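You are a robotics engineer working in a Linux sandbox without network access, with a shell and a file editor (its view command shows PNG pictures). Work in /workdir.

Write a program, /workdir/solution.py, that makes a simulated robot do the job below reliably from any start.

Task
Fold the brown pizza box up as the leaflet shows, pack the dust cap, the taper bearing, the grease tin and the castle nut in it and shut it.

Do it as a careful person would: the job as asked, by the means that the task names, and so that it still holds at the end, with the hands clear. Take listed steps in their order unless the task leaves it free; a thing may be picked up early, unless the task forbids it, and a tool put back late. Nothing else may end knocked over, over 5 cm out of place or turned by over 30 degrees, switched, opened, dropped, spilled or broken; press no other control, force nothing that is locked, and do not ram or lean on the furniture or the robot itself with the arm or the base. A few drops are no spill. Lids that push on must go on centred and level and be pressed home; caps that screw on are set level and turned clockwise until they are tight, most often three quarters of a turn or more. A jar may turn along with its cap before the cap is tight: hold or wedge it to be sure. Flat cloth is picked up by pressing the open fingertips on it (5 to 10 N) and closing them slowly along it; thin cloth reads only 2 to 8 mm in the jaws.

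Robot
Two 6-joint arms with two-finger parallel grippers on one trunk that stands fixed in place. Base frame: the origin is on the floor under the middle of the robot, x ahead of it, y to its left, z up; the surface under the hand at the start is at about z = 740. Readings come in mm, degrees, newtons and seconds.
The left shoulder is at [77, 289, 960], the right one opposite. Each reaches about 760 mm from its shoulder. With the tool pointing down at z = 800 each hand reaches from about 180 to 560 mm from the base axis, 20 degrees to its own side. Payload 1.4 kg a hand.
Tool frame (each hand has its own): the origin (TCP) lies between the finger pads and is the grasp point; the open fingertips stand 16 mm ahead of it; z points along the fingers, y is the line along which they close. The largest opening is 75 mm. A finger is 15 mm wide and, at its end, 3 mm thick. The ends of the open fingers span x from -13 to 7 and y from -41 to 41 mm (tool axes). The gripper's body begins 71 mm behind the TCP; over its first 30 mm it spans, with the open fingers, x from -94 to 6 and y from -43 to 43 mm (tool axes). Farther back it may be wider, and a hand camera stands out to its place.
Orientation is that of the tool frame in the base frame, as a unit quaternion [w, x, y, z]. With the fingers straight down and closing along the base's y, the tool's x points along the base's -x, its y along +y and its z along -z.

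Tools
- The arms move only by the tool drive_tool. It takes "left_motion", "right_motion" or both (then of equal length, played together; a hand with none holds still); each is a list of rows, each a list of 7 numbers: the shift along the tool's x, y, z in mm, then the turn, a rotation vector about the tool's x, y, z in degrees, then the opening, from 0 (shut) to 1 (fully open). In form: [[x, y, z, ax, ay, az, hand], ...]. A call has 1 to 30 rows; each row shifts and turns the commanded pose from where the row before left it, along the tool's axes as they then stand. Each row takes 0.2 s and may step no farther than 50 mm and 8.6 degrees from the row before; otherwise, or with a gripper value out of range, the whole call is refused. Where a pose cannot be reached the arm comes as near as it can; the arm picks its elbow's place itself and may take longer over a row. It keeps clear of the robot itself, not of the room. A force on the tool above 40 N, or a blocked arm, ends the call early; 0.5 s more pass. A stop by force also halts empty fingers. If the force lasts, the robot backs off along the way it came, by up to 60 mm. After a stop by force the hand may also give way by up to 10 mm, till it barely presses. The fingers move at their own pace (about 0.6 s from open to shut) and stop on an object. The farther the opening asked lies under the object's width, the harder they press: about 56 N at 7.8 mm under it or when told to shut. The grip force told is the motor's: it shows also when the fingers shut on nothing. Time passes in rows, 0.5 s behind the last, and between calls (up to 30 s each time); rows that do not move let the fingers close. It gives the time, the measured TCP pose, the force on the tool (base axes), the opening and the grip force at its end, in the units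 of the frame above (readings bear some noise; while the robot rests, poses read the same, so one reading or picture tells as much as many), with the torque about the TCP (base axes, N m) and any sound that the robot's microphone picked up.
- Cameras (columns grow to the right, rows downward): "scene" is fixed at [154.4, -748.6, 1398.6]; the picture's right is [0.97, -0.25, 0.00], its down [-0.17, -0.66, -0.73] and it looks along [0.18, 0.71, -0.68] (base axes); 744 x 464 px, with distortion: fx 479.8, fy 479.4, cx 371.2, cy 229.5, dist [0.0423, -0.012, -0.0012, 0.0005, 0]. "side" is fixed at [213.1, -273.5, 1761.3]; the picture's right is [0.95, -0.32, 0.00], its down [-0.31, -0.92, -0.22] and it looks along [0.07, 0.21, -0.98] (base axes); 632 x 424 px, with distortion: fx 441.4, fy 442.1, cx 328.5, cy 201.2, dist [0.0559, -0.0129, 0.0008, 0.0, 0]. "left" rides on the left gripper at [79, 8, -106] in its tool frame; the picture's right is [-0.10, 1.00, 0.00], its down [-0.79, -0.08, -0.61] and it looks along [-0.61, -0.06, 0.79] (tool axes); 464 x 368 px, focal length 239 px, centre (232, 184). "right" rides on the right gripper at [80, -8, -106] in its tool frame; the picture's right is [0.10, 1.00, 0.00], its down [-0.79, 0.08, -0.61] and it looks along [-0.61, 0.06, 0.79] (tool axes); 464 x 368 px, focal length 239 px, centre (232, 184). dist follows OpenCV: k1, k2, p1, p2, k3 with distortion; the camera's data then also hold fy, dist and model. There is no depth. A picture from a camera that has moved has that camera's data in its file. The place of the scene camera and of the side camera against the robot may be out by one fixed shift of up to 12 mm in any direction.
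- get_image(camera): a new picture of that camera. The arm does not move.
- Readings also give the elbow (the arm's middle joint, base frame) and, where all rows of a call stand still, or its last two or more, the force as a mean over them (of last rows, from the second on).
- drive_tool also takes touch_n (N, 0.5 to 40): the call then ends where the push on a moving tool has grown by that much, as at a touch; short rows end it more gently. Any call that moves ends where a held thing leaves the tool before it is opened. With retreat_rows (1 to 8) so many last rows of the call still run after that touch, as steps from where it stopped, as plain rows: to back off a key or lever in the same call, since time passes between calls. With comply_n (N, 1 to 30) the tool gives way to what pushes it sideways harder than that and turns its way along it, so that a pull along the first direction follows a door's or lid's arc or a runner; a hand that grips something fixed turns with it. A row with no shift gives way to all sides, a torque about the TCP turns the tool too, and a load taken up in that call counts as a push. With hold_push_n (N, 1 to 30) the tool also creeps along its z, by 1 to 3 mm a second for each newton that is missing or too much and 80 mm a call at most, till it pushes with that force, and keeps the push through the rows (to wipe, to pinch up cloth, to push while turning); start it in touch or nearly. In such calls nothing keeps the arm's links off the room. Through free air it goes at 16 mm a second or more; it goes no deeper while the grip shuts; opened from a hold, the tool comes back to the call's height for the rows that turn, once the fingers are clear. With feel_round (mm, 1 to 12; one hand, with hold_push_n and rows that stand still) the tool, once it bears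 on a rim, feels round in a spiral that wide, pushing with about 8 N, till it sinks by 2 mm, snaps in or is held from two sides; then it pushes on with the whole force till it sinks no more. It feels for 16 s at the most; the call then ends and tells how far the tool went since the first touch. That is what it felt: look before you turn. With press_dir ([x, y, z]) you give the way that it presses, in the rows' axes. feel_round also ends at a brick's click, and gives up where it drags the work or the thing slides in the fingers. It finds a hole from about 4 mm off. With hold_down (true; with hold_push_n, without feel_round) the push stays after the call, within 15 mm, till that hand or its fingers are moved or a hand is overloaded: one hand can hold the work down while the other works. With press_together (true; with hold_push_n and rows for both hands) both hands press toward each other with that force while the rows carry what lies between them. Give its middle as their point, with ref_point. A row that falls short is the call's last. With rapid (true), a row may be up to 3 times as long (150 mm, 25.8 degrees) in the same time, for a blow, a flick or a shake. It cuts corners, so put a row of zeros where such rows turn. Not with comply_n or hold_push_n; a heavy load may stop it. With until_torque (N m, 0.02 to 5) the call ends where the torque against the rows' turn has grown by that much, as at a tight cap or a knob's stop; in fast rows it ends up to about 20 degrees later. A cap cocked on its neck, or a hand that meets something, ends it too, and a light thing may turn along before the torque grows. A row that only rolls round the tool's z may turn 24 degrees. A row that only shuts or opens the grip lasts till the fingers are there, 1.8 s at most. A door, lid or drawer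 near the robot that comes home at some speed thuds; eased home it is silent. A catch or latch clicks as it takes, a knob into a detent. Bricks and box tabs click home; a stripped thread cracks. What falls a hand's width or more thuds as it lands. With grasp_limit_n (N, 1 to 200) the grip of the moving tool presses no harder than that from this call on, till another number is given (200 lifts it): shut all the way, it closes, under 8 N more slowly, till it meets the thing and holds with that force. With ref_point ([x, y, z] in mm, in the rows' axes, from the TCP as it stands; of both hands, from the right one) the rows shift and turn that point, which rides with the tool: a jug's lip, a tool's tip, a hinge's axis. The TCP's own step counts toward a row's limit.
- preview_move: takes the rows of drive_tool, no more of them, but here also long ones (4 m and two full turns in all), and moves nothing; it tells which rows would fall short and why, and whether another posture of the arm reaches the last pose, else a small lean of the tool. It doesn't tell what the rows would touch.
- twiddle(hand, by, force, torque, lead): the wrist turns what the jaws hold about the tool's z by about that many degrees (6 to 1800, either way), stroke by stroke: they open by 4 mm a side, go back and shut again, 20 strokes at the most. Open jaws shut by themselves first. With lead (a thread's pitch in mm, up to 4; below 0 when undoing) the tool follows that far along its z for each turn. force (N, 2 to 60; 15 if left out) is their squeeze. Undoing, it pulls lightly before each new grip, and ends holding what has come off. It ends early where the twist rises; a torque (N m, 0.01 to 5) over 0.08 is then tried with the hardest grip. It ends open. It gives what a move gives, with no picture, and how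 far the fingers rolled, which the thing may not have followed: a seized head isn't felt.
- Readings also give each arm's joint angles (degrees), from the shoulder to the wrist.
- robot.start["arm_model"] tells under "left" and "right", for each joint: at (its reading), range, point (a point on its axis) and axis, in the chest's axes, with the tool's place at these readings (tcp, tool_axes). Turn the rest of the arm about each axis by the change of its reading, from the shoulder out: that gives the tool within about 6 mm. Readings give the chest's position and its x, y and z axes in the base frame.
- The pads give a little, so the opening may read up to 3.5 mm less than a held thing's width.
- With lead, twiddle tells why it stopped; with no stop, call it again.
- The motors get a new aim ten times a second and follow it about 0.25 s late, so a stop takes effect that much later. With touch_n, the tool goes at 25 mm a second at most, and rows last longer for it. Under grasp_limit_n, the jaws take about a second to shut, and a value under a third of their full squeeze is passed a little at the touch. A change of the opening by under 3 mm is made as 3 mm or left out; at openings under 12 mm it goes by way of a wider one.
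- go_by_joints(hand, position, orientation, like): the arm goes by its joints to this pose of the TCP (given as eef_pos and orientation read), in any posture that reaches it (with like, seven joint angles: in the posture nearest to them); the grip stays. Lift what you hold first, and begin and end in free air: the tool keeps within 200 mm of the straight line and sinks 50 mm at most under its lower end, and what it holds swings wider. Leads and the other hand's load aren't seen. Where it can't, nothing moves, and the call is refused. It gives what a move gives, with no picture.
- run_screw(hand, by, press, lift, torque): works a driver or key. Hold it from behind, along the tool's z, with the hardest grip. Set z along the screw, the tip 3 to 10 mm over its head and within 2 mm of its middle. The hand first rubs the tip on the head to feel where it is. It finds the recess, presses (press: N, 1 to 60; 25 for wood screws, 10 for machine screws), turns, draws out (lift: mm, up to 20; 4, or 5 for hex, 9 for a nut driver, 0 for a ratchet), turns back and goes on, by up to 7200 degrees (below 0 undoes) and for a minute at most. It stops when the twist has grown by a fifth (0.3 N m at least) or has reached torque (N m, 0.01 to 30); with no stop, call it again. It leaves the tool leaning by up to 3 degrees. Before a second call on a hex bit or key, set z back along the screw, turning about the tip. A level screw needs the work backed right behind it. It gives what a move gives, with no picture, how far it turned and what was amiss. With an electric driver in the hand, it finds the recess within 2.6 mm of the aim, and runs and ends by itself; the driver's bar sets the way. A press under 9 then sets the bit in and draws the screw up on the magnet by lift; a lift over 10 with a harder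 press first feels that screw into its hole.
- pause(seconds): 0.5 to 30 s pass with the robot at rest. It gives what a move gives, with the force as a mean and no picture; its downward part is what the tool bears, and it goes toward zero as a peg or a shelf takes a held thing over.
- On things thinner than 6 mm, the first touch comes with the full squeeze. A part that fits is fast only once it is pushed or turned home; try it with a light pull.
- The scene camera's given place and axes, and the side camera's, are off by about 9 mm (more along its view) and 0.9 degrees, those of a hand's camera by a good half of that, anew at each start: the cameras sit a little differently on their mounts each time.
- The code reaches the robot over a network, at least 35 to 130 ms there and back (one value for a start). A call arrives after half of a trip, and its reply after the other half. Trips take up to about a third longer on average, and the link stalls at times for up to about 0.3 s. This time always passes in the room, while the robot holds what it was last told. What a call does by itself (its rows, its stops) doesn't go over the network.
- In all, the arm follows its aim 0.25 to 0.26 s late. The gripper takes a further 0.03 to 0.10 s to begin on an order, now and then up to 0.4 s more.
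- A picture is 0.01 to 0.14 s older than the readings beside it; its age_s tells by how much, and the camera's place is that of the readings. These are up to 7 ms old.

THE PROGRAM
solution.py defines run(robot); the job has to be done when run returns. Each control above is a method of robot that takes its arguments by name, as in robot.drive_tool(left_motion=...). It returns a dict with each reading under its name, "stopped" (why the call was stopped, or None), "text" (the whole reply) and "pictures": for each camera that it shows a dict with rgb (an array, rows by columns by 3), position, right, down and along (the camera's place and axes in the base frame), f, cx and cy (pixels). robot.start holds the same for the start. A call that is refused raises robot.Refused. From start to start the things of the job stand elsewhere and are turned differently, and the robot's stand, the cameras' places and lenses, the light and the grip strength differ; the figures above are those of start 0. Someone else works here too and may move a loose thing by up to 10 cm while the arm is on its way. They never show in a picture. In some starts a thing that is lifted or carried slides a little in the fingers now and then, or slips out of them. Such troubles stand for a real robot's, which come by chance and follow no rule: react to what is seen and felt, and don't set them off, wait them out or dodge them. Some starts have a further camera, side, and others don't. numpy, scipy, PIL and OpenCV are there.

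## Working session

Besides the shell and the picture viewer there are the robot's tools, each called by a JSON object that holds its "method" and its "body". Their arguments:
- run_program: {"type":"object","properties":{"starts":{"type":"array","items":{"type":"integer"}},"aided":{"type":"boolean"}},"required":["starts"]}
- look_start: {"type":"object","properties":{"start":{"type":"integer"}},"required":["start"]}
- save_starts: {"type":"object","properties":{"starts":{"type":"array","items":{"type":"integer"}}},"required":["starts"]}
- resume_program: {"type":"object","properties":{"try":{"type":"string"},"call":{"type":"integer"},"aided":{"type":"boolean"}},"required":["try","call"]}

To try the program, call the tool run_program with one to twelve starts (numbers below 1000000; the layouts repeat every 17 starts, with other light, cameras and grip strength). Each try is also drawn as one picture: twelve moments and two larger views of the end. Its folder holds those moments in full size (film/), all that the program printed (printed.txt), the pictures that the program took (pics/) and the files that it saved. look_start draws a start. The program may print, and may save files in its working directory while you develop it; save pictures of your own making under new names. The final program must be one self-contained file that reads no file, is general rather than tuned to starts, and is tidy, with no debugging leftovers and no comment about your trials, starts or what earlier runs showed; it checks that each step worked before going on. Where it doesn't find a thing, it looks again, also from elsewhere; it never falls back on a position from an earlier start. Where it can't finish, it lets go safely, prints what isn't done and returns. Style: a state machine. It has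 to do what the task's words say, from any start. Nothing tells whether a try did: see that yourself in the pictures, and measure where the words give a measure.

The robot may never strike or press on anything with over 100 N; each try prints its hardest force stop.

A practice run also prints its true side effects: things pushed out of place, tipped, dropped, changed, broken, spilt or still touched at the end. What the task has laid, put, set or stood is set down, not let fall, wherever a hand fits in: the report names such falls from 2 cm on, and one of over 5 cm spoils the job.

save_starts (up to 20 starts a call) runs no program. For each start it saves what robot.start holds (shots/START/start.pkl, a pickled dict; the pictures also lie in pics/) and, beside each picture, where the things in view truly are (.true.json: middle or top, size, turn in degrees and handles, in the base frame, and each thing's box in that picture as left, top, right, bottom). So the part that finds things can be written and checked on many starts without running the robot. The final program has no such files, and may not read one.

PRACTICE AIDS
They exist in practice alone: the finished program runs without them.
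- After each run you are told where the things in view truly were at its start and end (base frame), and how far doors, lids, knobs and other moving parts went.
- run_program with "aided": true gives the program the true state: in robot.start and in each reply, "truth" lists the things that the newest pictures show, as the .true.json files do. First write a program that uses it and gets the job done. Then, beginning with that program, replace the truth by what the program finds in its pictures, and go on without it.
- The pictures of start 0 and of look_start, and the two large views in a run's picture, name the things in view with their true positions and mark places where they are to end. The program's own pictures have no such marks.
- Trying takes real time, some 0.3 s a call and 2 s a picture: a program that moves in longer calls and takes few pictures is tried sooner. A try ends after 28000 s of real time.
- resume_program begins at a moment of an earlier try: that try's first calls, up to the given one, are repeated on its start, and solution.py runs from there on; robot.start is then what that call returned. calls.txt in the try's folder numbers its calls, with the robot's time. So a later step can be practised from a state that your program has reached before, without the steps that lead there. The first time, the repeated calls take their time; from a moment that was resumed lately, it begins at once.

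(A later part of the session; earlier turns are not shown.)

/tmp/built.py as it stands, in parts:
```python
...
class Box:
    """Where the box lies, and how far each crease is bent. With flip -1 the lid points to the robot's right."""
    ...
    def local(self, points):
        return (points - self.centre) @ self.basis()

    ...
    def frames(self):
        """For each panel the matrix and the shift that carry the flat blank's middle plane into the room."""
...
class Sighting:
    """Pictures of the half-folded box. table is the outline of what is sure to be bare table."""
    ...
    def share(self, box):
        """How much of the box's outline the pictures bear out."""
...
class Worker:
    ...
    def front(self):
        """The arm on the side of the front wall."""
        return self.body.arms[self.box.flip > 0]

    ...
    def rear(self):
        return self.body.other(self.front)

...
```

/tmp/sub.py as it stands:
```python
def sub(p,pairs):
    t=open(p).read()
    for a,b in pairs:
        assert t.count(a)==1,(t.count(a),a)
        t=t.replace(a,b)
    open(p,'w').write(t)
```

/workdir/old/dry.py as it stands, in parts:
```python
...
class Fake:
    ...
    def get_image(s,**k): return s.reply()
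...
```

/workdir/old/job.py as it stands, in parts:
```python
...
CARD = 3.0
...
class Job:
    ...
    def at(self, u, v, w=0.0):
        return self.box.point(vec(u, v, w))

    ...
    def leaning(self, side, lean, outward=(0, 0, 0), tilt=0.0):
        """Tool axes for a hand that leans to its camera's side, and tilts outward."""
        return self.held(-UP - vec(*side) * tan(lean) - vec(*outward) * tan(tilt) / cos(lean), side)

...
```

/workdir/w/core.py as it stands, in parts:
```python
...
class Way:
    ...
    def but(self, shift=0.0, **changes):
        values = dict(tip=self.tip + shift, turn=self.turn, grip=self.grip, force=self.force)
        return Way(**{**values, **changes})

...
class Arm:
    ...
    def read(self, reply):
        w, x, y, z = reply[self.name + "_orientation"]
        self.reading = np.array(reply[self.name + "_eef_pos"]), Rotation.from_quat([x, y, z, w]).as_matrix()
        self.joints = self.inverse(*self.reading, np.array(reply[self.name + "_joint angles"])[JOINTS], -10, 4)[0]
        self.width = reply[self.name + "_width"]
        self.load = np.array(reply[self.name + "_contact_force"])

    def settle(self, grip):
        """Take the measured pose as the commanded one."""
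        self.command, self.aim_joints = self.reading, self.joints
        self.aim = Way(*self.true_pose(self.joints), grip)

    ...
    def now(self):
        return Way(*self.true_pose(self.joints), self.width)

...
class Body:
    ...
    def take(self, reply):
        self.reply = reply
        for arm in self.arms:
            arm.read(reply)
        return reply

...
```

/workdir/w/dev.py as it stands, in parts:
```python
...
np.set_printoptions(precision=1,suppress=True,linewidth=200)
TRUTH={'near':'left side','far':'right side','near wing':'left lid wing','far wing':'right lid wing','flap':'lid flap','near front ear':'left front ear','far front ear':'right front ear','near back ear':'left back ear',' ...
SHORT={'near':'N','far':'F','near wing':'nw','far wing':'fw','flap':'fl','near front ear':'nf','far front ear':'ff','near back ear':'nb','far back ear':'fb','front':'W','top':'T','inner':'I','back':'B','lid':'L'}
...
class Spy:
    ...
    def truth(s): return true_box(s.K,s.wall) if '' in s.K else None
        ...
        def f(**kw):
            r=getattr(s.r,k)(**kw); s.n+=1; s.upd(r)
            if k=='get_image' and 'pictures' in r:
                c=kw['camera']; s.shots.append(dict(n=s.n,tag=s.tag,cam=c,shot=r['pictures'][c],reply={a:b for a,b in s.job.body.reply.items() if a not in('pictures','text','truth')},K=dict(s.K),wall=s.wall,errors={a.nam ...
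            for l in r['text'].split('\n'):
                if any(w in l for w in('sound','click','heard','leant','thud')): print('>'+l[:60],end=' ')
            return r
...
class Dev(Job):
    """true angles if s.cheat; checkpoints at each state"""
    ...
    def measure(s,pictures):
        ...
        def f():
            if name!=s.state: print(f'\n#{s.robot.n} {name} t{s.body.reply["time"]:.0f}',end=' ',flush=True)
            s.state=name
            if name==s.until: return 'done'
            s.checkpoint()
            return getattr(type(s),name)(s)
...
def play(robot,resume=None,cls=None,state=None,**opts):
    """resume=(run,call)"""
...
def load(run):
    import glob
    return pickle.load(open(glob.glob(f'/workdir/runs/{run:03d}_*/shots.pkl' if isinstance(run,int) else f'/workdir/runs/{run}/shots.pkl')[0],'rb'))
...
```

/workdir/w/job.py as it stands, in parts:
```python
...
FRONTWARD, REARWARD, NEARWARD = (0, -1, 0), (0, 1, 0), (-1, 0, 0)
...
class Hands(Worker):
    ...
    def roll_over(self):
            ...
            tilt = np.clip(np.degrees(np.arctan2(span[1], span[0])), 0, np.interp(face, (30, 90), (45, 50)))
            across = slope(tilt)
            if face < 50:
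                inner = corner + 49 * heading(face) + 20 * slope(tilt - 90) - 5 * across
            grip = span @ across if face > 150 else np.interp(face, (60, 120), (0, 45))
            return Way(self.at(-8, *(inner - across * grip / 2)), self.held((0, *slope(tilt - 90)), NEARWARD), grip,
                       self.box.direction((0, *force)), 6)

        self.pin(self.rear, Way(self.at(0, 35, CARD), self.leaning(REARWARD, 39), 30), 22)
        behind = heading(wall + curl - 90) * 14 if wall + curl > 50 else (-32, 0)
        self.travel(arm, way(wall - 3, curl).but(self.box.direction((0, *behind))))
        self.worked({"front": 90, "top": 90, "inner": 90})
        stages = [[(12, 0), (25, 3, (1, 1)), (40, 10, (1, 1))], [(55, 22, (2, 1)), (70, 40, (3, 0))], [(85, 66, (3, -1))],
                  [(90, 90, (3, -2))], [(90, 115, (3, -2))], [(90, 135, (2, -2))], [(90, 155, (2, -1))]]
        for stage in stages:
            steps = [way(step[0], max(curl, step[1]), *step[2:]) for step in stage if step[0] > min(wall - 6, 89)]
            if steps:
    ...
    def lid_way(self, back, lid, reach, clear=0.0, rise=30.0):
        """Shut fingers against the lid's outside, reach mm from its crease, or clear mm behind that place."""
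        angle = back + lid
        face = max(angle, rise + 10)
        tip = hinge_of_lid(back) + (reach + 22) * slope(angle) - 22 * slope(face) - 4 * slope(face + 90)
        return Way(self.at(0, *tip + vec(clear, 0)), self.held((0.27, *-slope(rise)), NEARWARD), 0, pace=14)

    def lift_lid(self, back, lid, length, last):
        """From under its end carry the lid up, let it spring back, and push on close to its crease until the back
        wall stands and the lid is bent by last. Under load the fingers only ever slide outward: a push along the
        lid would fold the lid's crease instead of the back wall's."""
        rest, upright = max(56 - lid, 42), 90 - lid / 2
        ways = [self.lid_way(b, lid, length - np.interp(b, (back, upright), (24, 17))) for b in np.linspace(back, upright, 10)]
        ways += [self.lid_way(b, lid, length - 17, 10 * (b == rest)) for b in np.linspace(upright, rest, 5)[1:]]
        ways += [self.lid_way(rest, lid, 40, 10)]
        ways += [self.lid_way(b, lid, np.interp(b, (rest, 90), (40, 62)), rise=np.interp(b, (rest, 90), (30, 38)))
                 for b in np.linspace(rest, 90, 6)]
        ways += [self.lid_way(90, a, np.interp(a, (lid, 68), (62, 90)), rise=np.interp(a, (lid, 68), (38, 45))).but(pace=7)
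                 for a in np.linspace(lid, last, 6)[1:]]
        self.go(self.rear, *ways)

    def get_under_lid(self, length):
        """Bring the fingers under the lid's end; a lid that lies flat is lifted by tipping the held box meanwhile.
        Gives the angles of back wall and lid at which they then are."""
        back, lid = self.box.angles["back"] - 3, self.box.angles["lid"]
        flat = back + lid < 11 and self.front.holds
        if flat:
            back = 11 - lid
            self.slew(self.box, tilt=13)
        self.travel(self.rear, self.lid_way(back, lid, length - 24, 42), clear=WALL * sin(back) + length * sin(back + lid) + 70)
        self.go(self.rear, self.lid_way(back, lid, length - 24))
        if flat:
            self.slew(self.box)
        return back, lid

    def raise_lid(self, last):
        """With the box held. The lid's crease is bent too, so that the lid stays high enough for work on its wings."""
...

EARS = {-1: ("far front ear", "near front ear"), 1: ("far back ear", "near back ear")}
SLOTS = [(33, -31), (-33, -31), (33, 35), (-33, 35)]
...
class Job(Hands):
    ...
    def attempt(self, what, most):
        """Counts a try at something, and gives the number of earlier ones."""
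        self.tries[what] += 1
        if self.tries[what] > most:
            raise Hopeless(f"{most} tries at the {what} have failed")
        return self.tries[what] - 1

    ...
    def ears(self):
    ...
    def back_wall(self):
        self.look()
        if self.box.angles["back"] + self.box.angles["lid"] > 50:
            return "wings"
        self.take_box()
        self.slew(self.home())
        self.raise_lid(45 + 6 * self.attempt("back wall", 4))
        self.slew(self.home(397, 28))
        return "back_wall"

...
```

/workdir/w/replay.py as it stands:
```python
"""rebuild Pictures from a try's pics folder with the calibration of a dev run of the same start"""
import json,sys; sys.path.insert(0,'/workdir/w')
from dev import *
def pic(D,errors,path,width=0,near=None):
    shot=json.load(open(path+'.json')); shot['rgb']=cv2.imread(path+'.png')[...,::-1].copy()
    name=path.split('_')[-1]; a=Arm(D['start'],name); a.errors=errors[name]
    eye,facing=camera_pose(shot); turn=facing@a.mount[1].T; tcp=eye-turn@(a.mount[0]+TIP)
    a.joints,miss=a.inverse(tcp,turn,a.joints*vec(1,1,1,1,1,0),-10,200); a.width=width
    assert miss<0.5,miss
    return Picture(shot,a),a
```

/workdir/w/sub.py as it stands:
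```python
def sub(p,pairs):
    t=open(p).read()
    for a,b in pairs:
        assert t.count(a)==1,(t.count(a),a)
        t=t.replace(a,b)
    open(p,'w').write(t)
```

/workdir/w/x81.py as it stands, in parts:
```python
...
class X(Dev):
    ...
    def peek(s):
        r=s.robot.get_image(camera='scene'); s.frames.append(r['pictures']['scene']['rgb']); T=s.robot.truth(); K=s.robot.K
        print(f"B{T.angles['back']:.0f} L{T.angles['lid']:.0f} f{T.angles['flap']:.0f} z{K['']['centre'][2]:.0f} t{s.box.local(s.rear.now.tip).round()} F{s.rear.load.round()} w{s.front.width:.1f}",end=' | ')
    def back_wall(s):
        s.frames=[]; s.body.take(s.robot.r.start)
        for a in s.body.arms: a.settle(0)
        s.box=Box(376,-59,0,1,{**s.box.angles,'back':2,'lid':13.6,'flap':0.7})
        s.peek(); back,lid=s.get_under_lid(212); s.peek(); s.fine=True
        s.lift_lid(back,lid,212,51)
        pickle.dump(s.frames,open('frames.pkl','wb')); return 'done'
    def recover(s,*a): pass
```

View /workdir/w/o.png

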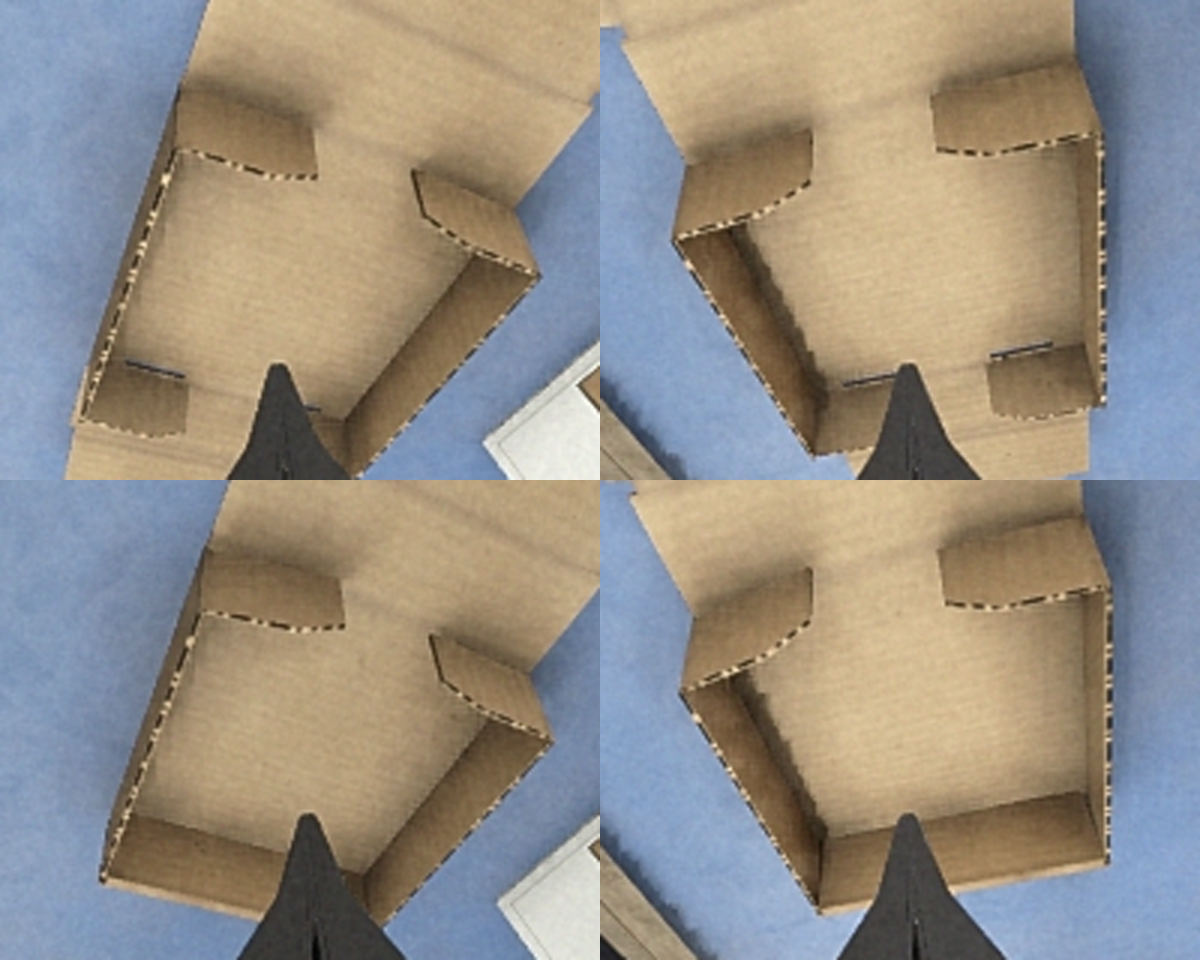

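```bash
cd /workdir; export OMP_NUM_THREADS=1 OPENBLAS_NUM_THREADS=1
ls runs/079_start34/pics | grep png | tail -30 | tr '\n' ' '; echo; sed -n 560,616p runs/079_start34/calls.txt | awk '{printf "%s:%s:%s ",$1,$2,substr($4,1,1)}'; echo
python3 - <<'E'
import sys,glob; sys.path.insert(0,'/workdir/w')
from replay import *
D=load('080_start34'); errors=D['shots'][-1]['errors']; l=[l for l in D['looks'] if l['state']=='packing'][-1]
R='/workdir/runs/079_start34/pics/'
def show(b): print(b.centre[:2].round(),round(b.yaw,1),{SHORT[n]:round(float(b.angles[n])) for n in('back','lid','flap','near wing','far wing','near back ear','far back ear')})
fs=[f.split('/')[-1][:-4] for f in sorted(glob.glob(R+'*.png'))]
i=fs.index('677_left'); names=fs[i-4:i]; print(names)
P=[pic(D,errors,R+n)[0] for n in names]
S=Sighting(P,l['table']); b=S.measure(Box(*l['prior']),{'back':5,'lid':20,'flap':62},l['locked']); show(b); print(S.share(b))
P=[pic(D,errors,R+n)[0] for n in fs[i+4:i+8]]
S=Sighting(P,l['table']); b=S.measure(Box(383,-178,-6,1,{**b.angles,'back':40,'lid':50}),{'back':5,'lid':20,'flap':62},l['locked']); show(b); print(S.share(b))
ims=[cv2.imread(R+n+'.png') for n in names[:3]+[fs[i+4],fs[i+6],fs[i+7]]]
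cv2.imwrite('/workdir/w/o.png',np.vstack([np.hstack(ims[:3]),np.hstack(ims[3:])]))
E
```

```text
566_left.png 568_left.png 576_right.png 578_left.png 580_left.png 582_left.png 586_right.png 602_right.png 617_left.png 634_left.png 649_left.png 651_left.png 653_left.png 656_right.png 677_left.png 679_left.png 682_right.png 684_right.png 688_left.png 690_left.png 692_left.png 695_right.png 715_left.png 717_left.png 720_right.png 722_right.png 729_right.png 731_right.png 734_left.png 736_left.png 
560:1303.2:d 561:1304.2:d 562:1305.2:d 563:1306.0:d 564:1306.8:d 565:1307.6:d 566:1309.8:d 567:1311.2:d 568:1318.2:d 569:1321.2:d 570:1322.3:d 571:1323.1:d 572:1324.9:d 573:1331.7:d 574:1333.3:d 575:1333.4:g 576:1337.2:d 577:1338.2:d 578:1339.2:d 579:1340.0:d 580:1340.8:d 581:1341.6:d 582:1344.4:d 583:1345.8:d 584:1352.8:d 585:1355.8:d 586:1357.0:d 587:1357.8:d 588:1359.9:d 589:1363.1:d 590:1363.2:g 591:1366.9:d 592:1367.0:g 593:1369.4:d 594:1369.5:g 595:1373.3:d 596:1376.9:d 597:1377.0:g 598:1380.5:d 599:1385.0:d 600:1386.2:d 601:1390.6:d 602:1391.8:d 603:1398.4:d 604:1405.0:d 605:1407.6:d 606:1411.0:d 607:1414.0:d 608:1416.0:d 609:1418.8:d 610:1421.0:d 611:1423.0:d 612:1427.6:p 613:1429.0:d 614:1430.4:d 615:1433.0:d 616:1436.7:d 
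['649_left', '651_left', '653_left', '656_right']
[392. -60.] -2.1 {'B': -1, 'L': 27, 'fl': 58, 'nw': 91, 'fw': 92, 'nb': 87, 'fb': 89}
0.9708193041526375
[ 374. -178.] -6.2 {'B': 25, 'L': 33, 'fl': 62, 'nw': 88, 'fw': 89, 'nb': 88, 'fb': 88}
0.9872286079182631
```

View /workdir/w/o.png

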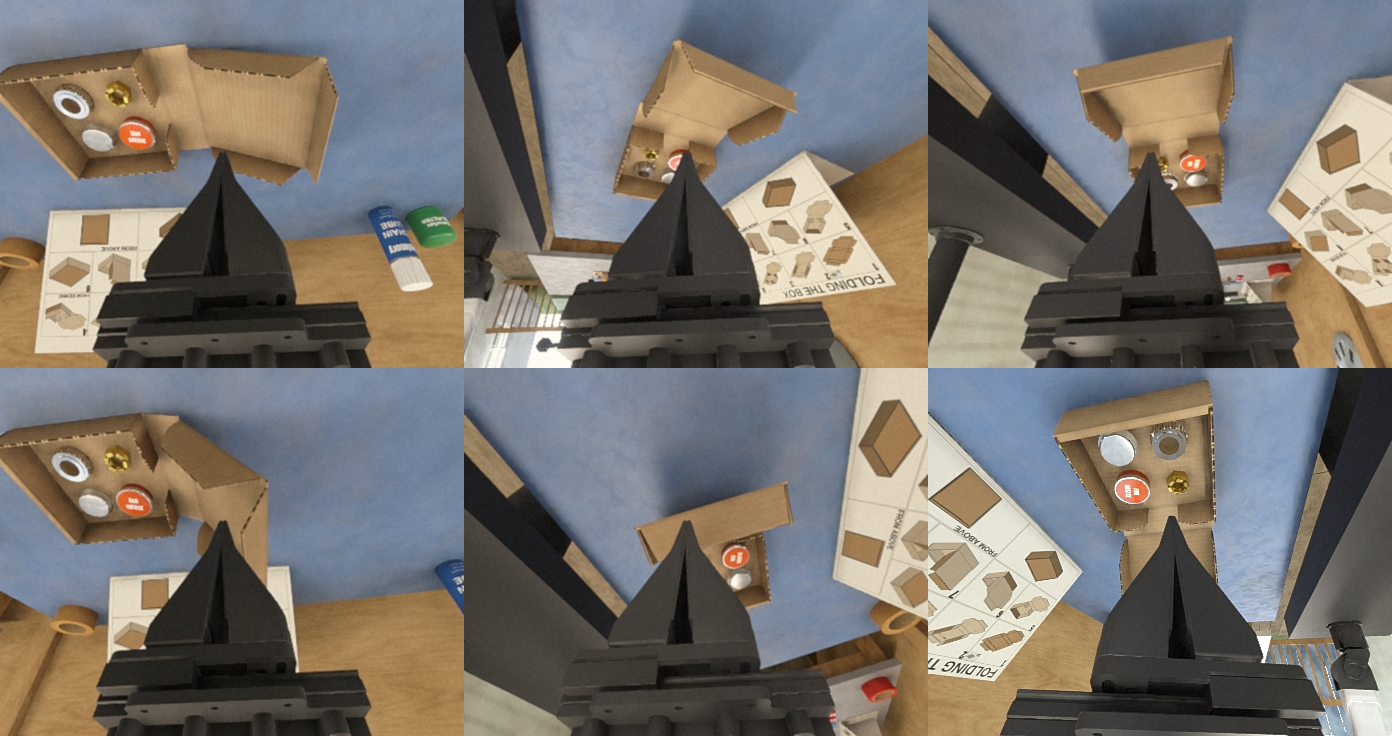

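```bash
cd /workdir; cat > w/x82.py <<'E'
from dev import *
class X(Dev):
    fine=False
    def go(s,arm,*ways,**o):
        if not s.fine: return Dev.go(s,arm,*ways,**o)
        for w in ways:
            Dev.go(s,arm,w,**o); s.peek()
    def peek(s):
        r=s.robot.get_image(camera='scene'); s.frames.append(r['pictures']['scene']['rgb']); r=s.robot.get_image(camera='side'); T=s.robot.truth(); K=s.robot.K
        print(f"B{T.angles['back']:.0f} L{T.angles['lid']:.0f} y{K['']['centre'][1]:.0f} z{K['']['centre'][2]-740:.0f} t{s.box.local(s.rear.now.tip)[1:].round()}",end=' | ')
    def shutting(s):
        s.frames=[]; s.body.take(s.robot.r.start)
        for a in s.body.arms: a.settle(0)
        s.box=Box(392,-60,-2.1,1,{**s.box.angles,'back':-1,'lid':27,'flap':58})
        s.peek(); back,lid=s.get_under_lid(168); s.peek(); s.fine=True
        s.lift_lid(back,lid,168,70)
        pickle.dump(s.frames,open('frames.pkl','wb')); return 'done'
    def recover(s,*a): pass
E
cat > solution.py <<'E'
import sys; sys.path.insert(0,'/workdir/w')
from x82 import *
def run(robot): play(robot,resume=('080_start34',590),cls=X,state='shutting')
E
ls runs/079_start34/pics | head
```

```text
000_left.json
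000_left.png
000_right.json
000_right.png
000_scene.json
000_scene.png
000_side.json
000_side.png
003_scene.json
003_scene.png
```

{"method": "resume_program", "body": {"try": "079_start34", "call": 600, "aided": true}}

```text
start 34: the program ran to its end; ended at 1428 s after 84 calls; force stops 0; side effects: kit box front is still touched; kit box lid is still touched; picture: runs/082_start34/film.png
truly, at the start (base frame, mm): brown pizza box middle [449.0, -31.0, 741.0], turned 13.0 degrees; dust cap middle [270.0, -410.0, 749.0], turned 45.0 degrees; brown pizza box inside top [449.0, -29.0, 743.0], turned 13.0 degrees; taper bearing middle [244.0, -315.0, 749.0], turned 17.0 degrees; grease tin middle [298.0, 372.0, 749.0], turned -105.0 degrees; castle nut middle [219.0, 212.0, 749.0], turned -19.0 degrees; brown pizza box left lid wing middle [300.0, 167.0, 741.0], turned to 0.0 degrees (shut 90.0, open 0.0); brown pizza box left front ear middle [369.0, -168.0, 741.0], turned to -0.0 degrees (shut 90.0, open 0.0); brown pizza box left back ear middle [316.0, 55.0, 741.0], turned to 0.0 degrees (shut 90.0, open 0.0); brown pizza box lid middle [397.0, 187.0, 741.0], turned to 0.0 degrees (shut 90.0, open 0.0); brown pizza box back wall middle [423.0, 81.0, 741.0], turned to -0.0 degrees (shut 90.0, open 0.0); brown pizza box wall top middle [482.0, -171.0, 741.0], turned to -0.0 degrees (shut 90.0, open 0.0); brown pizza box inner wall middle [489.0, -199.0, 741.0], turned to 0.0 degrees (shut 90.0, open 0.0); brown pizza box front wall middle [476.0, -143.0, 741.0], turned to -0.0 degrees (shut 90.0, open 0.0); brown pizza box left side middle [343.0, -56.0, 741.0], turned to 0.0 degrees (shut 90.0, open 0.0); brown pizza box lid flap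 middle [373.0, 289.0, 741.0], turned to 0.0 degrees (shut 90.0, open 0.0)
truly, at the end (base frame, mm): brown pizza box middle [414.0, -69.0, 741.0], turned -10.0 degrees; dust cap middle [443.0, -111.0, 752.0], turned -132.0 degrees; brown pizza box inside top [414.0, -68.0, 743.0], turned -10.0 degrees; taper bearing middle [376.0, -100.0, 752.0], turned 46.0 degrees; grease tin middle [456.0, -44.0, 753.0], turned 66.0 degrees; castle nut middle [386.0, -30.0, 752.0], turned -56.0 degrees; brown pizza box front wall middle [398.0, -157.0, 767.0], turned to 89.5 degrees (shut 90.0, open 0.0); brown pizza box inner wall middle [399.0, -150.0, 767.0], turned to 90.3 degrees (shut 90.0, open 0.0); brown pizza box wall top middle [398.0, -154.0, 793.0], turned to 88.8 degrees (shut 90.0, open 0.0); brown pizza box lid middle [416.0, -57.0, 827.0], turned to 65.2 degrees (shut 90.0, open 0.0); brown pizza box left front ear middle [344.0, -144.0, 767.0], turned to 89.6 degrees (shut 90.0, open 0.0); brown pizza box lid flap middle [399.0, -149.0, 849.0], turned to 60.4 degrees (shut 90.0, open 0.0); brown pizza box left lid wing middle [335.0, -54.0, 810.0], turned to 88.0 degrees (shut 90.0, open 0.0); brown pizza box back wall middle [430.0, 18.0, 767.0], turned to 90.5 degrees (shut 90.0, open 0.0); brown pizza box left back ear middle [374.0, 25.0, 767.0], turned to 90.0 degrees (shut 90.0, open 0.0); brown pizza box right lid wing middle [493.0, -83.0, 810.0], turned to 87.4 degrees (shut 90.0, open 0.0)
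truly, parts that move: brown pizza box left lid wing turns from 90 (shut) to 0 (open) degrees: 0 at the start, 0 to 157.6 on the way, 88 at the end; brown pizza box left front ear turns from 90 (shut) to 0 (open) degrees: -0 at the start, -72.3 to 152.3 on the way, 89.6 at the end; brown pizza box left back ear turns from 90 (shut) to 0 (open) degrees: 0 at the start, -71.3 to 152 on the way, 90 at the end; brown pizza box lid turns from 90 (shut) to 0 (open) degrees: 0 at the start, -1 to 65.7 on the way, 65.2 at the end; brown pizza box back wall turns from 90 (shut) to 0 (open) degrees: -0 at the start, -2.2 to 90.5 on the way, 90.5 at the end; brown pizza box wall top turns from 90 (shut) to 0 (open) degrees: -0 at the start, -0 to 98 on the way, 88.8 at the end; brown pizza box inner wall turns from 90 (shut) to 0 (open) degrees: 0 at the start, 0 to 103.9 on the way, 90.3 at the end; brown pizza box front wall turns from 90 (shut) to 0 (open) degrees: -0 at the start, -0.1 to 90.6 on the way, 89.5 at the end

#590 shutting t1382 B4 L22 y-57 z1 t[396. 202.] | B2 L25 y-57 z1 t[282.  45.] | B2 L25 y-57 z1 t[282.  45.] | B7 L25 y-57 z1 t[270.  76.] | B12 L29 y-57 z1 t[254. 105.] | B18 L33 y-57 z1 t[236. 130.] | B23 L38 y-57 z1 t[214. 151.] | B29 L42 y-57 z1 t[189. 169.] | B33 L48 y-57 z1 t[164. 183.] | B37 L52 y-57 z1 t[135. 192.] | B43 L58 y-57 z1 t[103. 197.] | B48 L61 y-57 z1 t[ 72. 198.] | B41 L60 y-57 z1 t[100. 198.] | B39 L54 y-57 z1 t[130. 195.] | B33 L50 y-57 z1 t[158. 188.] | B27 L43 y-57 z1 t[196. 175.] | B25 L45 y-57 z1 t[158.  72.] | B30 L47 y-58 z1 t[148.  72.] | B38 L47 y-58 z1 t[137.  82.] | B44 L52 y-58 z1 t[123.  93.] | B50 L58 y-58 z1 t[106. 100.] | B57 L61 y-58 z1 t[ 88. 104.] | B62 L60 y-64 z1 t[ 71. 106.] | B63 L60 y-70 z1 t[ 62. 106.] | B65 L59 y-75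 z1 t[ 53. 106.] | B67 L59 y-81 z1 t[ 43. 105.] | B87 L60 y-69 z1 t[19. 97.] | B90 L65 y-69 z1 t[ 9. 87.] | 
!The box is folded, packed and shut. 
end #674 t1428 cpu1
```

```bash
cd /workdir
python3 - <<'E'
exec(open('/workdir/w/sub.py').read())
t=open('/workdir/w/job.py').read()
a=t.index('    def lift_lid('); b=t.index('    def get_under_lid(')
old=t[a:b]
new='''    def lift_lid(self, back, lid, length, last):
        """From under its end lift the lid until the hand fits behind it, push the back wall upright right at the lid's
        crease, and only then move out on the lid and bend it by last. Pushed farther out, the lid would fold first
        and catch on the ears."""
        steep, reach = max(back, 62 - lid), np.interp(last, (0, 68), (62, 90))
        ways = [self.lid_way(b, lid, length - 24) for b in np.linspace(back, max(back, steep - 10), 6)]
        ways += [self.lid_way(steep, lid, length - 70), self.lid_way(20, 42, 14)]
        ways += [self.lid_way(b, lid + 10, 12, rise=np.interp(b, (30, 90), (30, 38))).but(pace=5) for b in np.linspace(30, 90, 7)]
        ways += [self.lid_way(90, a, r, rise=np.interp(r, (12, 90), (38, 45))).but(pace=7)
                 for a, r in np.linspace((lid + 10, 12), (last, reach), 7)[1:]]
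        self.go(self.rear, *ways)

'''
sub('/workdir/w/job.py',[(old,new),('self.at(0, 35, CARD), self.leaning(REARWARD, 39), 30), 22)','self.at(0, 29, CARD), self.leaning(REARWARD, 39), 30), 22)')])
sub('/workdir/w/x82.py',[('''y{K['']['centre'][1]:.0f} z{K['']['centre'][2]-740:.0f} t{s.box.local(s.rear.now.tip)[1:].round()}"''','''y{K['']['centre'][1]:.0f} a{K['']['yaw']:.0f} t{s.box.local(s.rear.now.tip)[1:].round()}"''')])
E
export OMP_NUM_THREADS=1 OPENBLAS_NUM_THREADS=1; sed -n 1,70p w/dry.py | cut -c1-220 | head -80; cat solution.py
```

```text
"""kinematic dry run of the job: python3 w/dry.py START [START...]"""
import sys,pickle,os,inspect; sys.path.insert(0,'/workdir/w')
from dev import *
from ortho import truth
EDGE={3:325,1:285,11:270,12:265,13:255,14:250,4:245,2:150,8:150,9:150,10:150,16:160}
class Fake:
    Refused=RuntimeError
    def __init__(s,S):
        s.start=pickle.load(open(f'/workdir/shots/{S}/start.pkl','rb')); s.K={t['name'].replace('brown pizza box','').strip():t for t in truth(S).values()}; s.arms={h:Arm(s.start,h) for h in('left','right')}; s.t=0; s.n=
    def reply(s):
        r=dict(text='',stopped=None,truth=[],time=s.t)
        for h,a in s.arms.items():
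            x,y,z,w=Rotation.from_matrix(a.command[1]).as_quat(); q=np.zeros(7); q[JOINTS]=a.aim_joints
            r.update({h+'_eef_pos':a.command[0],h+'_orientation':[w,x,y,z],h+'_joint angles':q,h+'_width':a.width,h+'_finger_force':0,h+'_contact_force':[0,0,0]})
        return r
    def drive_tool(s,**k):
        for h,a in s.arms.items():
            for r in k.get(h+'_motion',[]):
                p,T=a.command; a.command=p+T@r[:3],T@rotation(r[3:6]); a.width=75*r[6]; a.aim_joints=a.inverse(*a.command,a.aim_joints)[0]
        s.t+=.6+.2*max(len(k.get(h+'_motion',[])) for h in s.arms); s.n+=1
        return s.reply()
    def pause(s,**k): s.t+=4; return s.reply()
import job; job.filled=lambda *a:1
class Dry(Job):
    def trace(s,*a): pass
    def expect(s,ok,why):
        if not any(w in why for w in('jaws','slipped','landed')): Job.expect(ok,why)
    def bear(s,a,w,p): s.go(a,w.but(force=-p*UP)); return 0
    def sides(s): return Job.sides(s) if not os.environ.get('Q') else 'done'
    def land(s,a,w,h): Job.land(s,a,w,h); return 0
    def picture(s,c): s.robot.pics+=1; return Picture(s.robot.start['pictures']['left'])
    def measure(s,p): s.measured=True; s.doubts={}; s.pictures=p
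    def find_blank(s): s.park(); return true_box(s.robot.K,0)
    def calibrate(s,c,m):
        for a in s.body.arms:
            V=s.varied_views(a,c,m); len(V)<c and print('views',len(V)); [s.travel(a,w) for w in V]; s.park(a)
    def find_parts(s):
        s.survey(SURVEY); s.parts={n:vec(*s.robot.K[n]['centre'][:2],TABLE) for n in PARTS}; s.edge=EDGE.get(S,200); ys=np.arange(-220,220,12)
        s.wall=wall_points(ys,ys*0+s.edge+400,.33,270); g=grid((90,-720),(900,720),12,TABLE); s.not_table=cKDTree(g[(g[...,0]<s.edge)|(np.abs(g[...,1])>650)])
    def sight_part(s,*a): return True
    def seat(s): Job.seat(s); s.body.clicks=2
    def let_go(s): raise SystemExit
    def put(s,a,w,c): a.width=50; Job.put(s,a,w,c)
def one():
    f=Fake(S); j=Dry(f); plan=j.body.plan; low={}
    def checked(paths,*a):
        who=[x.function for x in inspect.stack(0) if x.function not in('checked','move','go','travel','braced','ease_back','follow','twist')][0]
        ob=j.obstacles(box=False,but=None)
        for arm,p in paths.items():
            g=j.gap(arm,p,cKDTree(j.wall)) if len(paths)==1 else 99; l=arm.leeway(p)
            if (g<-5 or l<-3) and os.environ.get('V'): print(who,[x.function for x in inspect.stack(0)][3:8],g,l,arm.name,arm.aim.tip,p[-1].tip,arm.aim_joints,[round(j.gap(arm,[w],cKDTree(j.wall))) for w in p])
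            if g<2: low[who+' gap']=min(low.get(who+' gap',99),round(g))
            if l<1.5: low[who+' lee']=min(low.get(who+' lee',99),round(l))
        return plan(paths,*a)
    j.body.plan=checked; take=j.body.take
    def exact(r):
        take(r)
        return r
    mv=j.body.move
    def move(paths,*a,**k):
        mv(paths,*a,**k)
        for arm in paths: arm.joints=arm.aim_joints
    j.body.move=move; j.body.take=lambda r:j.body.__setattr__('reply',r) or [setattr(a,'width',50 if a.holds in PARTS else r[a.name+'_width']) for a in j.body.arms] and r
    t=time.time()
    try: j.run()
    except SystemExit: print([f.name for f in traceback.extract_tb(sys.exc_info()[1].__context__.__traceback__)][1:-1])
    print(S,'t',round(f.t),'calls',f.n,'pics',f.pics,'cpu',round(time.time()-t),low,[k for k in j.tries if k in PARTS],flush=True)
for S in map(int,sys.argv[1:]): one()
import sys; sys.path.insert(0,'/workdir/w')
from x82 import *
def run(robot): play(robot,resume=('080_start34',590),cls=X,state='shutting')
```

{"method": "resume_program", "body": {"try": "079_start34", "call": 600, "aided": true}}

```text
start 34: the program ran to its end; ended at 1421 s after 69 calls; force stops 0; side effects: kit box front is still touched; kit box lid is still touched; picture: runs/083_start34/film.png
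truly, at the start (base frame, mm): brown pizza box middle [449.0, -31.0, 741.0], turned 13.0 degrees; dust cap middle [270.0, -410.0, 749.0], turned 45.0 degrees; brown pizza box inside top [449.0, -29.0, 743.0], turned 13.0 degrees; taper bearing middle [244.0, -315.0, 749.0], turned 17.0 degrees; grease tin middle [298.0, 372.0, 749.0], turned -105.0 degrees; castle nut middle [219.0, 212.0, 749.0], turned -19.0 degrees; brown pizza box left lid wing middle [300.0, 167.0, 741.0], turned to 0.0 degrees (shut 90.0, open 0.0); brown pizza box left front ear middle [369.0, -168.0, 741.0], turned to -0.0 degrees (shut 90.0, open 0.0); brown pizza box left back ear middle [316.0, 55.0, 741.0], turned to 0.0 degrees (shut 90.0, open 0.0); brown pizza box lid middle [397.0, 187.0, 741.0], turned to 0.0 degrees (shut 90.0, open 0.0); brown pizza box back wall middle [423.0, 81.0, 741.0], turned to -0.0 degrees (shut 90.0, open 0.0); brown pizza box wall top middle [482.0, -171.0, 741.0], turned to -0.0 degrees (shut 90.0, open 0.0); brown pizza box inner wall middle [489.0, -199.0, 741.0], turned to 0.0 degrees (shut 90.0, open 0.0); brown pizza box front wall middle [476.0, -143.0, 741.0], turned to -0.0 degrees (shut 90.0, open 0.0); brown pizza box left side middle [343.0, -56.0, 741.0], turned to 0.0 degrees (shut 90.0, open 0.0); brown pizza box lid flap middle [373.0, 289.0, 741.0], turned to 0.0 degrees (shut 90.0, open 0.0)
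truly, at the end (base frame, mm): brown pizza box middle [401.0, -62.0, 741.0], turned -2.0 degrees; dust cap middle [434.0, -95.0, 752.0], turned -122.0 degrees; brown pizza box inside top [401.0, -60.0, 743.0], turned -2.0 degrees; taper bearing middle [369.0, -94.0, 752.0], turned 54.0 degrees; grease tin middle [434.0, -28.0, 753.0], turned 76.0 degrees; castle nut middle [368.0, -25.0, 752.0], turned -48.0 degrees; brown pizza box front wall middle [397.0, -151.0, 767.0], turned to 89.4 degrees (shut 90.0, open 0.0); brown pizza box lid middle [401.0, -51.0, 825.0], turned to 67.0 degrees (shut 90.0, open 0.0); brown pizza box wall top middle [397.0, -148.0, 793.0], turned to 89.0 degrees (shut 90.0, open 0.0); brown pizza box inner wall middle [398.0, -144.0, 767.0], turned to 90.2 degrees (shut 90.0, open 0.0); brown pizza box lid flap middle [398.0, -145.0, 844.0], turned to 60.4 degrees (shut 90.0, open 0.0); brown pizza box right lid wing middle [480.0, -65.0, 808.0], turned to 91.7 degrees (shut 90.0, open 0.0); brown pizza box left lid wing middle [322.0, -59.0, 808.0], turned to 91.5 degrees (shut 90.0, open 0.0); brown pizza box back wall middle [404.0, 27.0, 767.0], turned to 90.5 degrees (shut 90.0, open 0.0); brown pizza box right back ear middle [460.0, 21.0, 767.0], turned to 90.0 degrees (shut 90.0, open 0.0); brown pizza box left back ear middle [349.0, 26.0, 767.0], turned to 90.0 degrees (shut 90.0, open 0.0)
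truly, parts that move: brown pizza box left lid wing turns from 90 (shut) to 0 (open) degrees: 0 at the start, 0 to 91.5 on the way, 91.5 at the end; brown pizza box left front ear turns from 90 (shut) to 0 (open) degrees: -0 at the start, -0 to -0 on the way, -0 at the end; brown pizza box left back ear turns from 90 (shut) to 0 (open) degrees: 0 at the start, 0 to 90 on the way, 90 at the end; brown pizza box lid turns from 90 (shut) to 0 (open) degrees: 0 at the start, 0 to 67 on the way, 67 at the end; brown pizza box back wall turns from 90 (shut) to 0 (open) degrees: -0 at the start, -0 to 90.5 on the way, 90.5 at the end; brown pizza box wall top turns from 90 (shut) to 0 (open) degrees: -0 at the start, -0 to 89 on the way, 89 at the end; brown pizza box inner wall turns from 90 (shut) to 0 (open) degrees: 0 at the start, 0 to 90.2 on the way, 90.2 at the end; brown pizza box front wall turns from 90 (shut) to 0 (open) degrees: -0 at the start, -0 to 89.5 on the way, 89.4 at the end

#590 shutting t1382 B2 L22 y-57 a-2 t[396. 202.] | B2 L25 y-57 a-2 t[282.  45.] | B2 L25 y-57 a-2 t[282.  45.] | B3 L25 y-57 a-2 t[274.  65.] | B8 L26 y-57 a-2 t[265.  84.] | B12 L29 y-57 a-2 t[254. 104.] | B15 L32 y-57 a-2 t[242. 119.] | B19 L34 y-57 a-2 t[230. 132.] | B23 L43 y-57 a-2 t[184. 117.] | B18 L36 y-60 a-2 t[151.  30.] | B21 L36 y-61 a-2 t[147.  34.] | B31 L36 y-62 a-2 t[139.  42.] | B40 L40 y-62 a-2 t[130.  49.] | B49 L41 y-62 a-2 t[122.  55.] | B59 L43 y-62 a-2 t[111.  59.] | B69 L45 y-62 a-2 t[100.  62.] | B79 L45 y-62 a-2 t[89. 63.] | B83 L46 y-62 a-2 t[80. 70.] | B86 L47 y-62 a-2 t[68. 78.] | B90 L48 y-62 a-2 t[56. 83.] | B90 L54 y-62 a-2 t[41. 86.] | B90 L61 y-62 a-2 t[24. 88.] | B90 L67 y-62 a-2 t[ 9. 86.] | 
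!The box is folded, packed and shut. 
end #659 t1421 cpu1
```

```bash
cd /workdir
python3 - <<'E'
exec(open('/workdir/w/sub.py').read())
sub('/workdir/w/x81.py',[('''f{T.angles['flap']:.0f} z{K['']['centre'][2]:.0f} t{s.box.local(s.rear.now.tip).round()} F{s.rear.load.round()} w{s.front.width:.1f}"''','''e{T.angles['near back ear']:.0f} t{s.box.local(s.rear.now.tip)[1:].round()} F{s.rear.load[1]:.0f}"'''),
('''        s.peek(); back,lid=s.get_under_lid(212); s.peek(); s.fine=True
        s.lift_lid(back,lid,212,51)
''','''        s.fine=False; under=s.get_under_lid
        def g(l):
            r=under(l); s.fine=True; return r
        s.get_under_lid=g; s.raise_lid(51); del s.get_under_lid
''')])
E
cat > solution.py <<'E'
import sys; sys.path.insert(0,'/workdir/w')
from x81 import *
def run(robot): play(robot,resume=('080_start36',477),cls=X,state='back_wall')
E
```

```text
(no output)
```

{"method": "resume_program", "body": {"try": "079_start36", "call": 491, "aided": true}}

```text
start 36: the program ran to its end; ended at 1213 s after 57 calls; force stops 0; side effects: kit box front is still touched; kit box inner is still touched; picture: runs/084_start36/film.png
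truly, at the start (base frame, mm): brown pizza box middle [309.0, 12.0, 741.0], turned 7.0 degrees; dust cap middle [198.0, -262.0, 749.0], turned -176.0 degrees; brown pizza box inside top [309.0, 13.0, 743.0], turned 7.0 degrees; taper bearing middle [291.0, -305.0, 749.0], turned -65.0 degrees; grease tin middle [280.0, 434.0, 749.0], turned 55.0 degrees; castle nut middle [410.0, 352.0, 749.0], turned 17.0 degrees; brown pizza box back wall middle [296.0, 126.0, 741.0], turned to -0.0 degrees (shut 90.0, open 0.0); brown pizza box left front ear middle [214.0, -115.0, 741.0], turned to -0.0 degrees (shut 90.0, open 0.0); brown pizza box front wall middle [322.0, -102.0, 741.0], turned to -0.0 degrees (shut 90.0, open 0.0); brown pizza box wall top middle [326.0, -131.0, 741.0], turned to -0.0 degrees (shut 90.0, open 0.0); brown pizza box lid middle [283.0, 234.0, 741.0], turned to 0.0 degrees (shut 90.0, open 0.0); brown pizza box inner wall middle [329.0, -159.0, 741.0], turned to -0.0 degrees (shut 90.0, open 0.0); brown pizza box right back ear middle [404.0, 138.0, 741.0], turned to 0.0 degrees (shut 90.0, open 0.0); brown pizza box left side middle [200.0, -1.0, 741.0], turned to 0.0 degrees (shut 90.0, open 0.0); brown pizza box left back ear middle [187.0, 112.0, 741.0], turned to 0.0 degrees (shut 90.0, open 0.0); brown pizza box right lid wing middle [381.0, 249.0, 741.0], turned to 0.0 degrees (shut 90.0, open 0.0)
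truly, at the end (base frame, mm): brown pizza box middle [377.0, -60.0, 741.0], turned 2.0 degrees; dust cap middle [370.0, -414.0, 749.0], turned 176.0 degrees; brown pizza box inside top [377.0, -58.0, 743.0], turned 2.0 degrees; taper bearing middle [286.0, -449.0, 749.0], turned 168.0 degrees; grease tin middle [280.0, 434.0, 749.0], turned 55.0 degrees; castle nut middle [377.0, 411.0, 749.0], turned 28.0 degrees; brown pizza box inner wall middle [380.0, -142.0, 767.0], turned to 91.4 degrees (shut 90.0, open 0.0); brown pizza box front wall middle [380.0, -149.0, 767.0], turned to 90.2 degrees (shut 90.0, open 0.0); brown pizza box wall top middle [380.0, -145.0, 793.0], turned to 89.2 degrees (shut 90.0, open 0.0); brown pizza box left front ear middle [325.0, -148.0, 767.0], turned to 89.8 degrees (shut 90.0, open 0.0); brown pizza box lid flap middle [371.0, 128.0, 955.0], turned to -1.2 degrees (shut 90.0, open 0.0); brown pizza box left side middle [293.0, -63.0, 767.0], turned to 89.2 degrees (shut 90.0, open 0.0); brown pizza box right side middle [461.0, -57.0, 767.0], turned to 90.4 degrees (shut 90.0, open 0.0); brown pizza box lid middle [372.0, 94.0, 856.0], turned to 27.2 degrees (shut 90.0, open 0.0); brown pizza box left back ear middle [319.0, 25.0, 767.0], turned to 88.0 degrees (shut 90.0, open 0.0); brown pizza box right back ear middle [430.0, 28.0, 767.0], turned to 88.2 degrees (shut 90.0, open 0.0)
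truly, parts that move: brown pizza box back wall turns from 90 (shut) to 0 (open) degrees: -0 at the start, -0 to 90.5 on the way, 43.8 at the end; brown pizza box left front ear turns from 90 (shut) to 0 (open) degrees: -0 at the start, -0 to 90 on the way, 89.8 at the end; brown pizza box front wall turns from 90 (shut) to 0 (open) degrees: -0 at the start, -0 to 90.5 on the way, 90.2 at the end; brown pizza box wall top turns from 90 (shut) to 0 (open) degrees: -0 at the start, -0 to 89.2 on the way, 89.2 at the end; brown pizza box lid turns from 90 (shut) to 0 (open) degrees: 0 at the start, 0 to 62.7 on the way, 27.2 at the end; brown pizza box inner wall turns from 90 (shut) to 0 (open) degrees: -0 at the start, -0 to 91.5 on the way, 91.4 at the end; brown pizza box right back ear turns from 90 (shut) to 0 (open) degrees: 0 at the start, 0 to 90 on the way, 88.2 at the end; brown pizza box left side turns from 90 (shut) to 0 (open) degrees: 0 at the start, 0 to 89.2 on the way, 89.2 at the end

#477 back_wall t1132 B2 L14 e82 t[332.  27.] F2 | B3 L16 e82 t[323.  61.] F3 | B7 L22 e82 t[310.  93.] F3 | B9 L28 e82 t[292. 125.] F3 | B11 L35 e82 t[272. 153.] F4 | B15 L41 e82 t[248. 178.] F4 | B9 L63 e82 t[192. 166.] F4 | B11 L43 e82 t[148.  27.] F2 | B14 L41 e82 t[146.  29.] F2 | B21 L41 e82 t[140.  37.] F4 | B25 L49 e82 t[134.  42.] F4 | B35 L52 e84 t[124.  50.] F3 | B48 L50 e86 t[113.  57.] F3 | B61 L48 e87 t[101.  61.] F2 | B72 L47 e88 t[90. 63.] F3 | B76 L42 e89 t[84. 70.] F2 | B78 L42 e89 t[76. 80.] F2 | B81 L42 e89 t[65. 87.] F1 | B84 L43 e89 t[54. 95.] F1 | B87 L44 e89 t[46. 97.] F7 | >the right forearm leant on something, up to 8 N B90 L41 e90 t[39. 97.] F10 | >the right forearm leant on something, up to 5 N >the right forearm leant on something, up to 6 N B82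 L40 e89 t[ 48. 118.] F0 | B67 L38 e89 t[ 83. 127.] F0 | B52 L32 e89 t[125. 123.] F-1 | B44 L27 e89 t[161. 109.] F0 | B44 L27 e89 t[201. 128.] F-2 | B44 L27 e88 t[265. 207.] F-1 | 
!The box is folded, packed and shut. 
end #534 t1213 cpu1
```

```bash
cd /workdir
python3 - <<'E'
exec(open('/workdir/w/sub.py').read())
sub('/workdir/w/job.py',[('self.raise_lid(45 + 6 * self.attempt("back wall", 4))','self.raise_lid(45 + 3 * self.attempt("back wall", 4))')])
E
export OMP_NUM_THREADS=1 OPENBLAS_NUM_THREADS=1
(timeout 560 python3 w/dry.py 0 2 3 4 > /tmp/d1.txt 2>&1 &  timeout 560 python3 w/dry.py 1 9 11 14 > /tmp/d2.txt 2>&1; wait); cat /tmp/d1.txt /tmp/d2.txt | cut -c1-300
```

```text
!The box is folded, packed and shut. 0 t 1222 calls 452 pics 89 cpu 30 {'heave gap': -2, 'rock gap': -7} ['taper bearing', 'grease tin', 'castle nut']

!The box is folded, packed and shut. 2 t 1216 calls 453 pics 89 cpu 31 {'heave gap': -2, 'rock gap': -7} ['dust cap', 'taper bearing', 'castle nut']

!The box is folded, packed and shut. 3 t 1245 calls 465 pics 90 cpu 36 {'rock gap': -5} ['dust cap', 'taper bearing', 'grease tin', 'castle nut']

!The box is folded, packed and shut. 4 t 1254 calls 467 pics 90 cpu 31 {'heave gap': -2, 'rock gap': -7} ['dust cap', 'taper bearing', 'grease tin', 'castle nut']

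!The box is folded, packed and shut. 1 t 1206 calls 452 pics 89 cpu 31 {'heave gap': -2, 'rock gap': -7} ['dust cap', 'taper bearing', 'castle nut']

!The box is folded, packed and shut. 9 t 1235 calls 453 pics 89 cpu 31 {'heave gap': -2, 'rock gap': -7} ['dust cap', 'taper bearing', 'castle nut']

!The box is folded, packed and shut. 11 t 1251 calls 466 pics 90 cpu 33 {'heave gap': -2, 'rock gap': -7} ['dust cap', 'taper bearing', 'grease tin', 'castle nut']

!The box is folded, packed and shut. 14 t 1231 calls 466 pics 90 cpu 34 {'heave gap': -2, 'rock gap': -7} ['dust cap', 'taper bearing', 'grease tin', 'castle nut']
```

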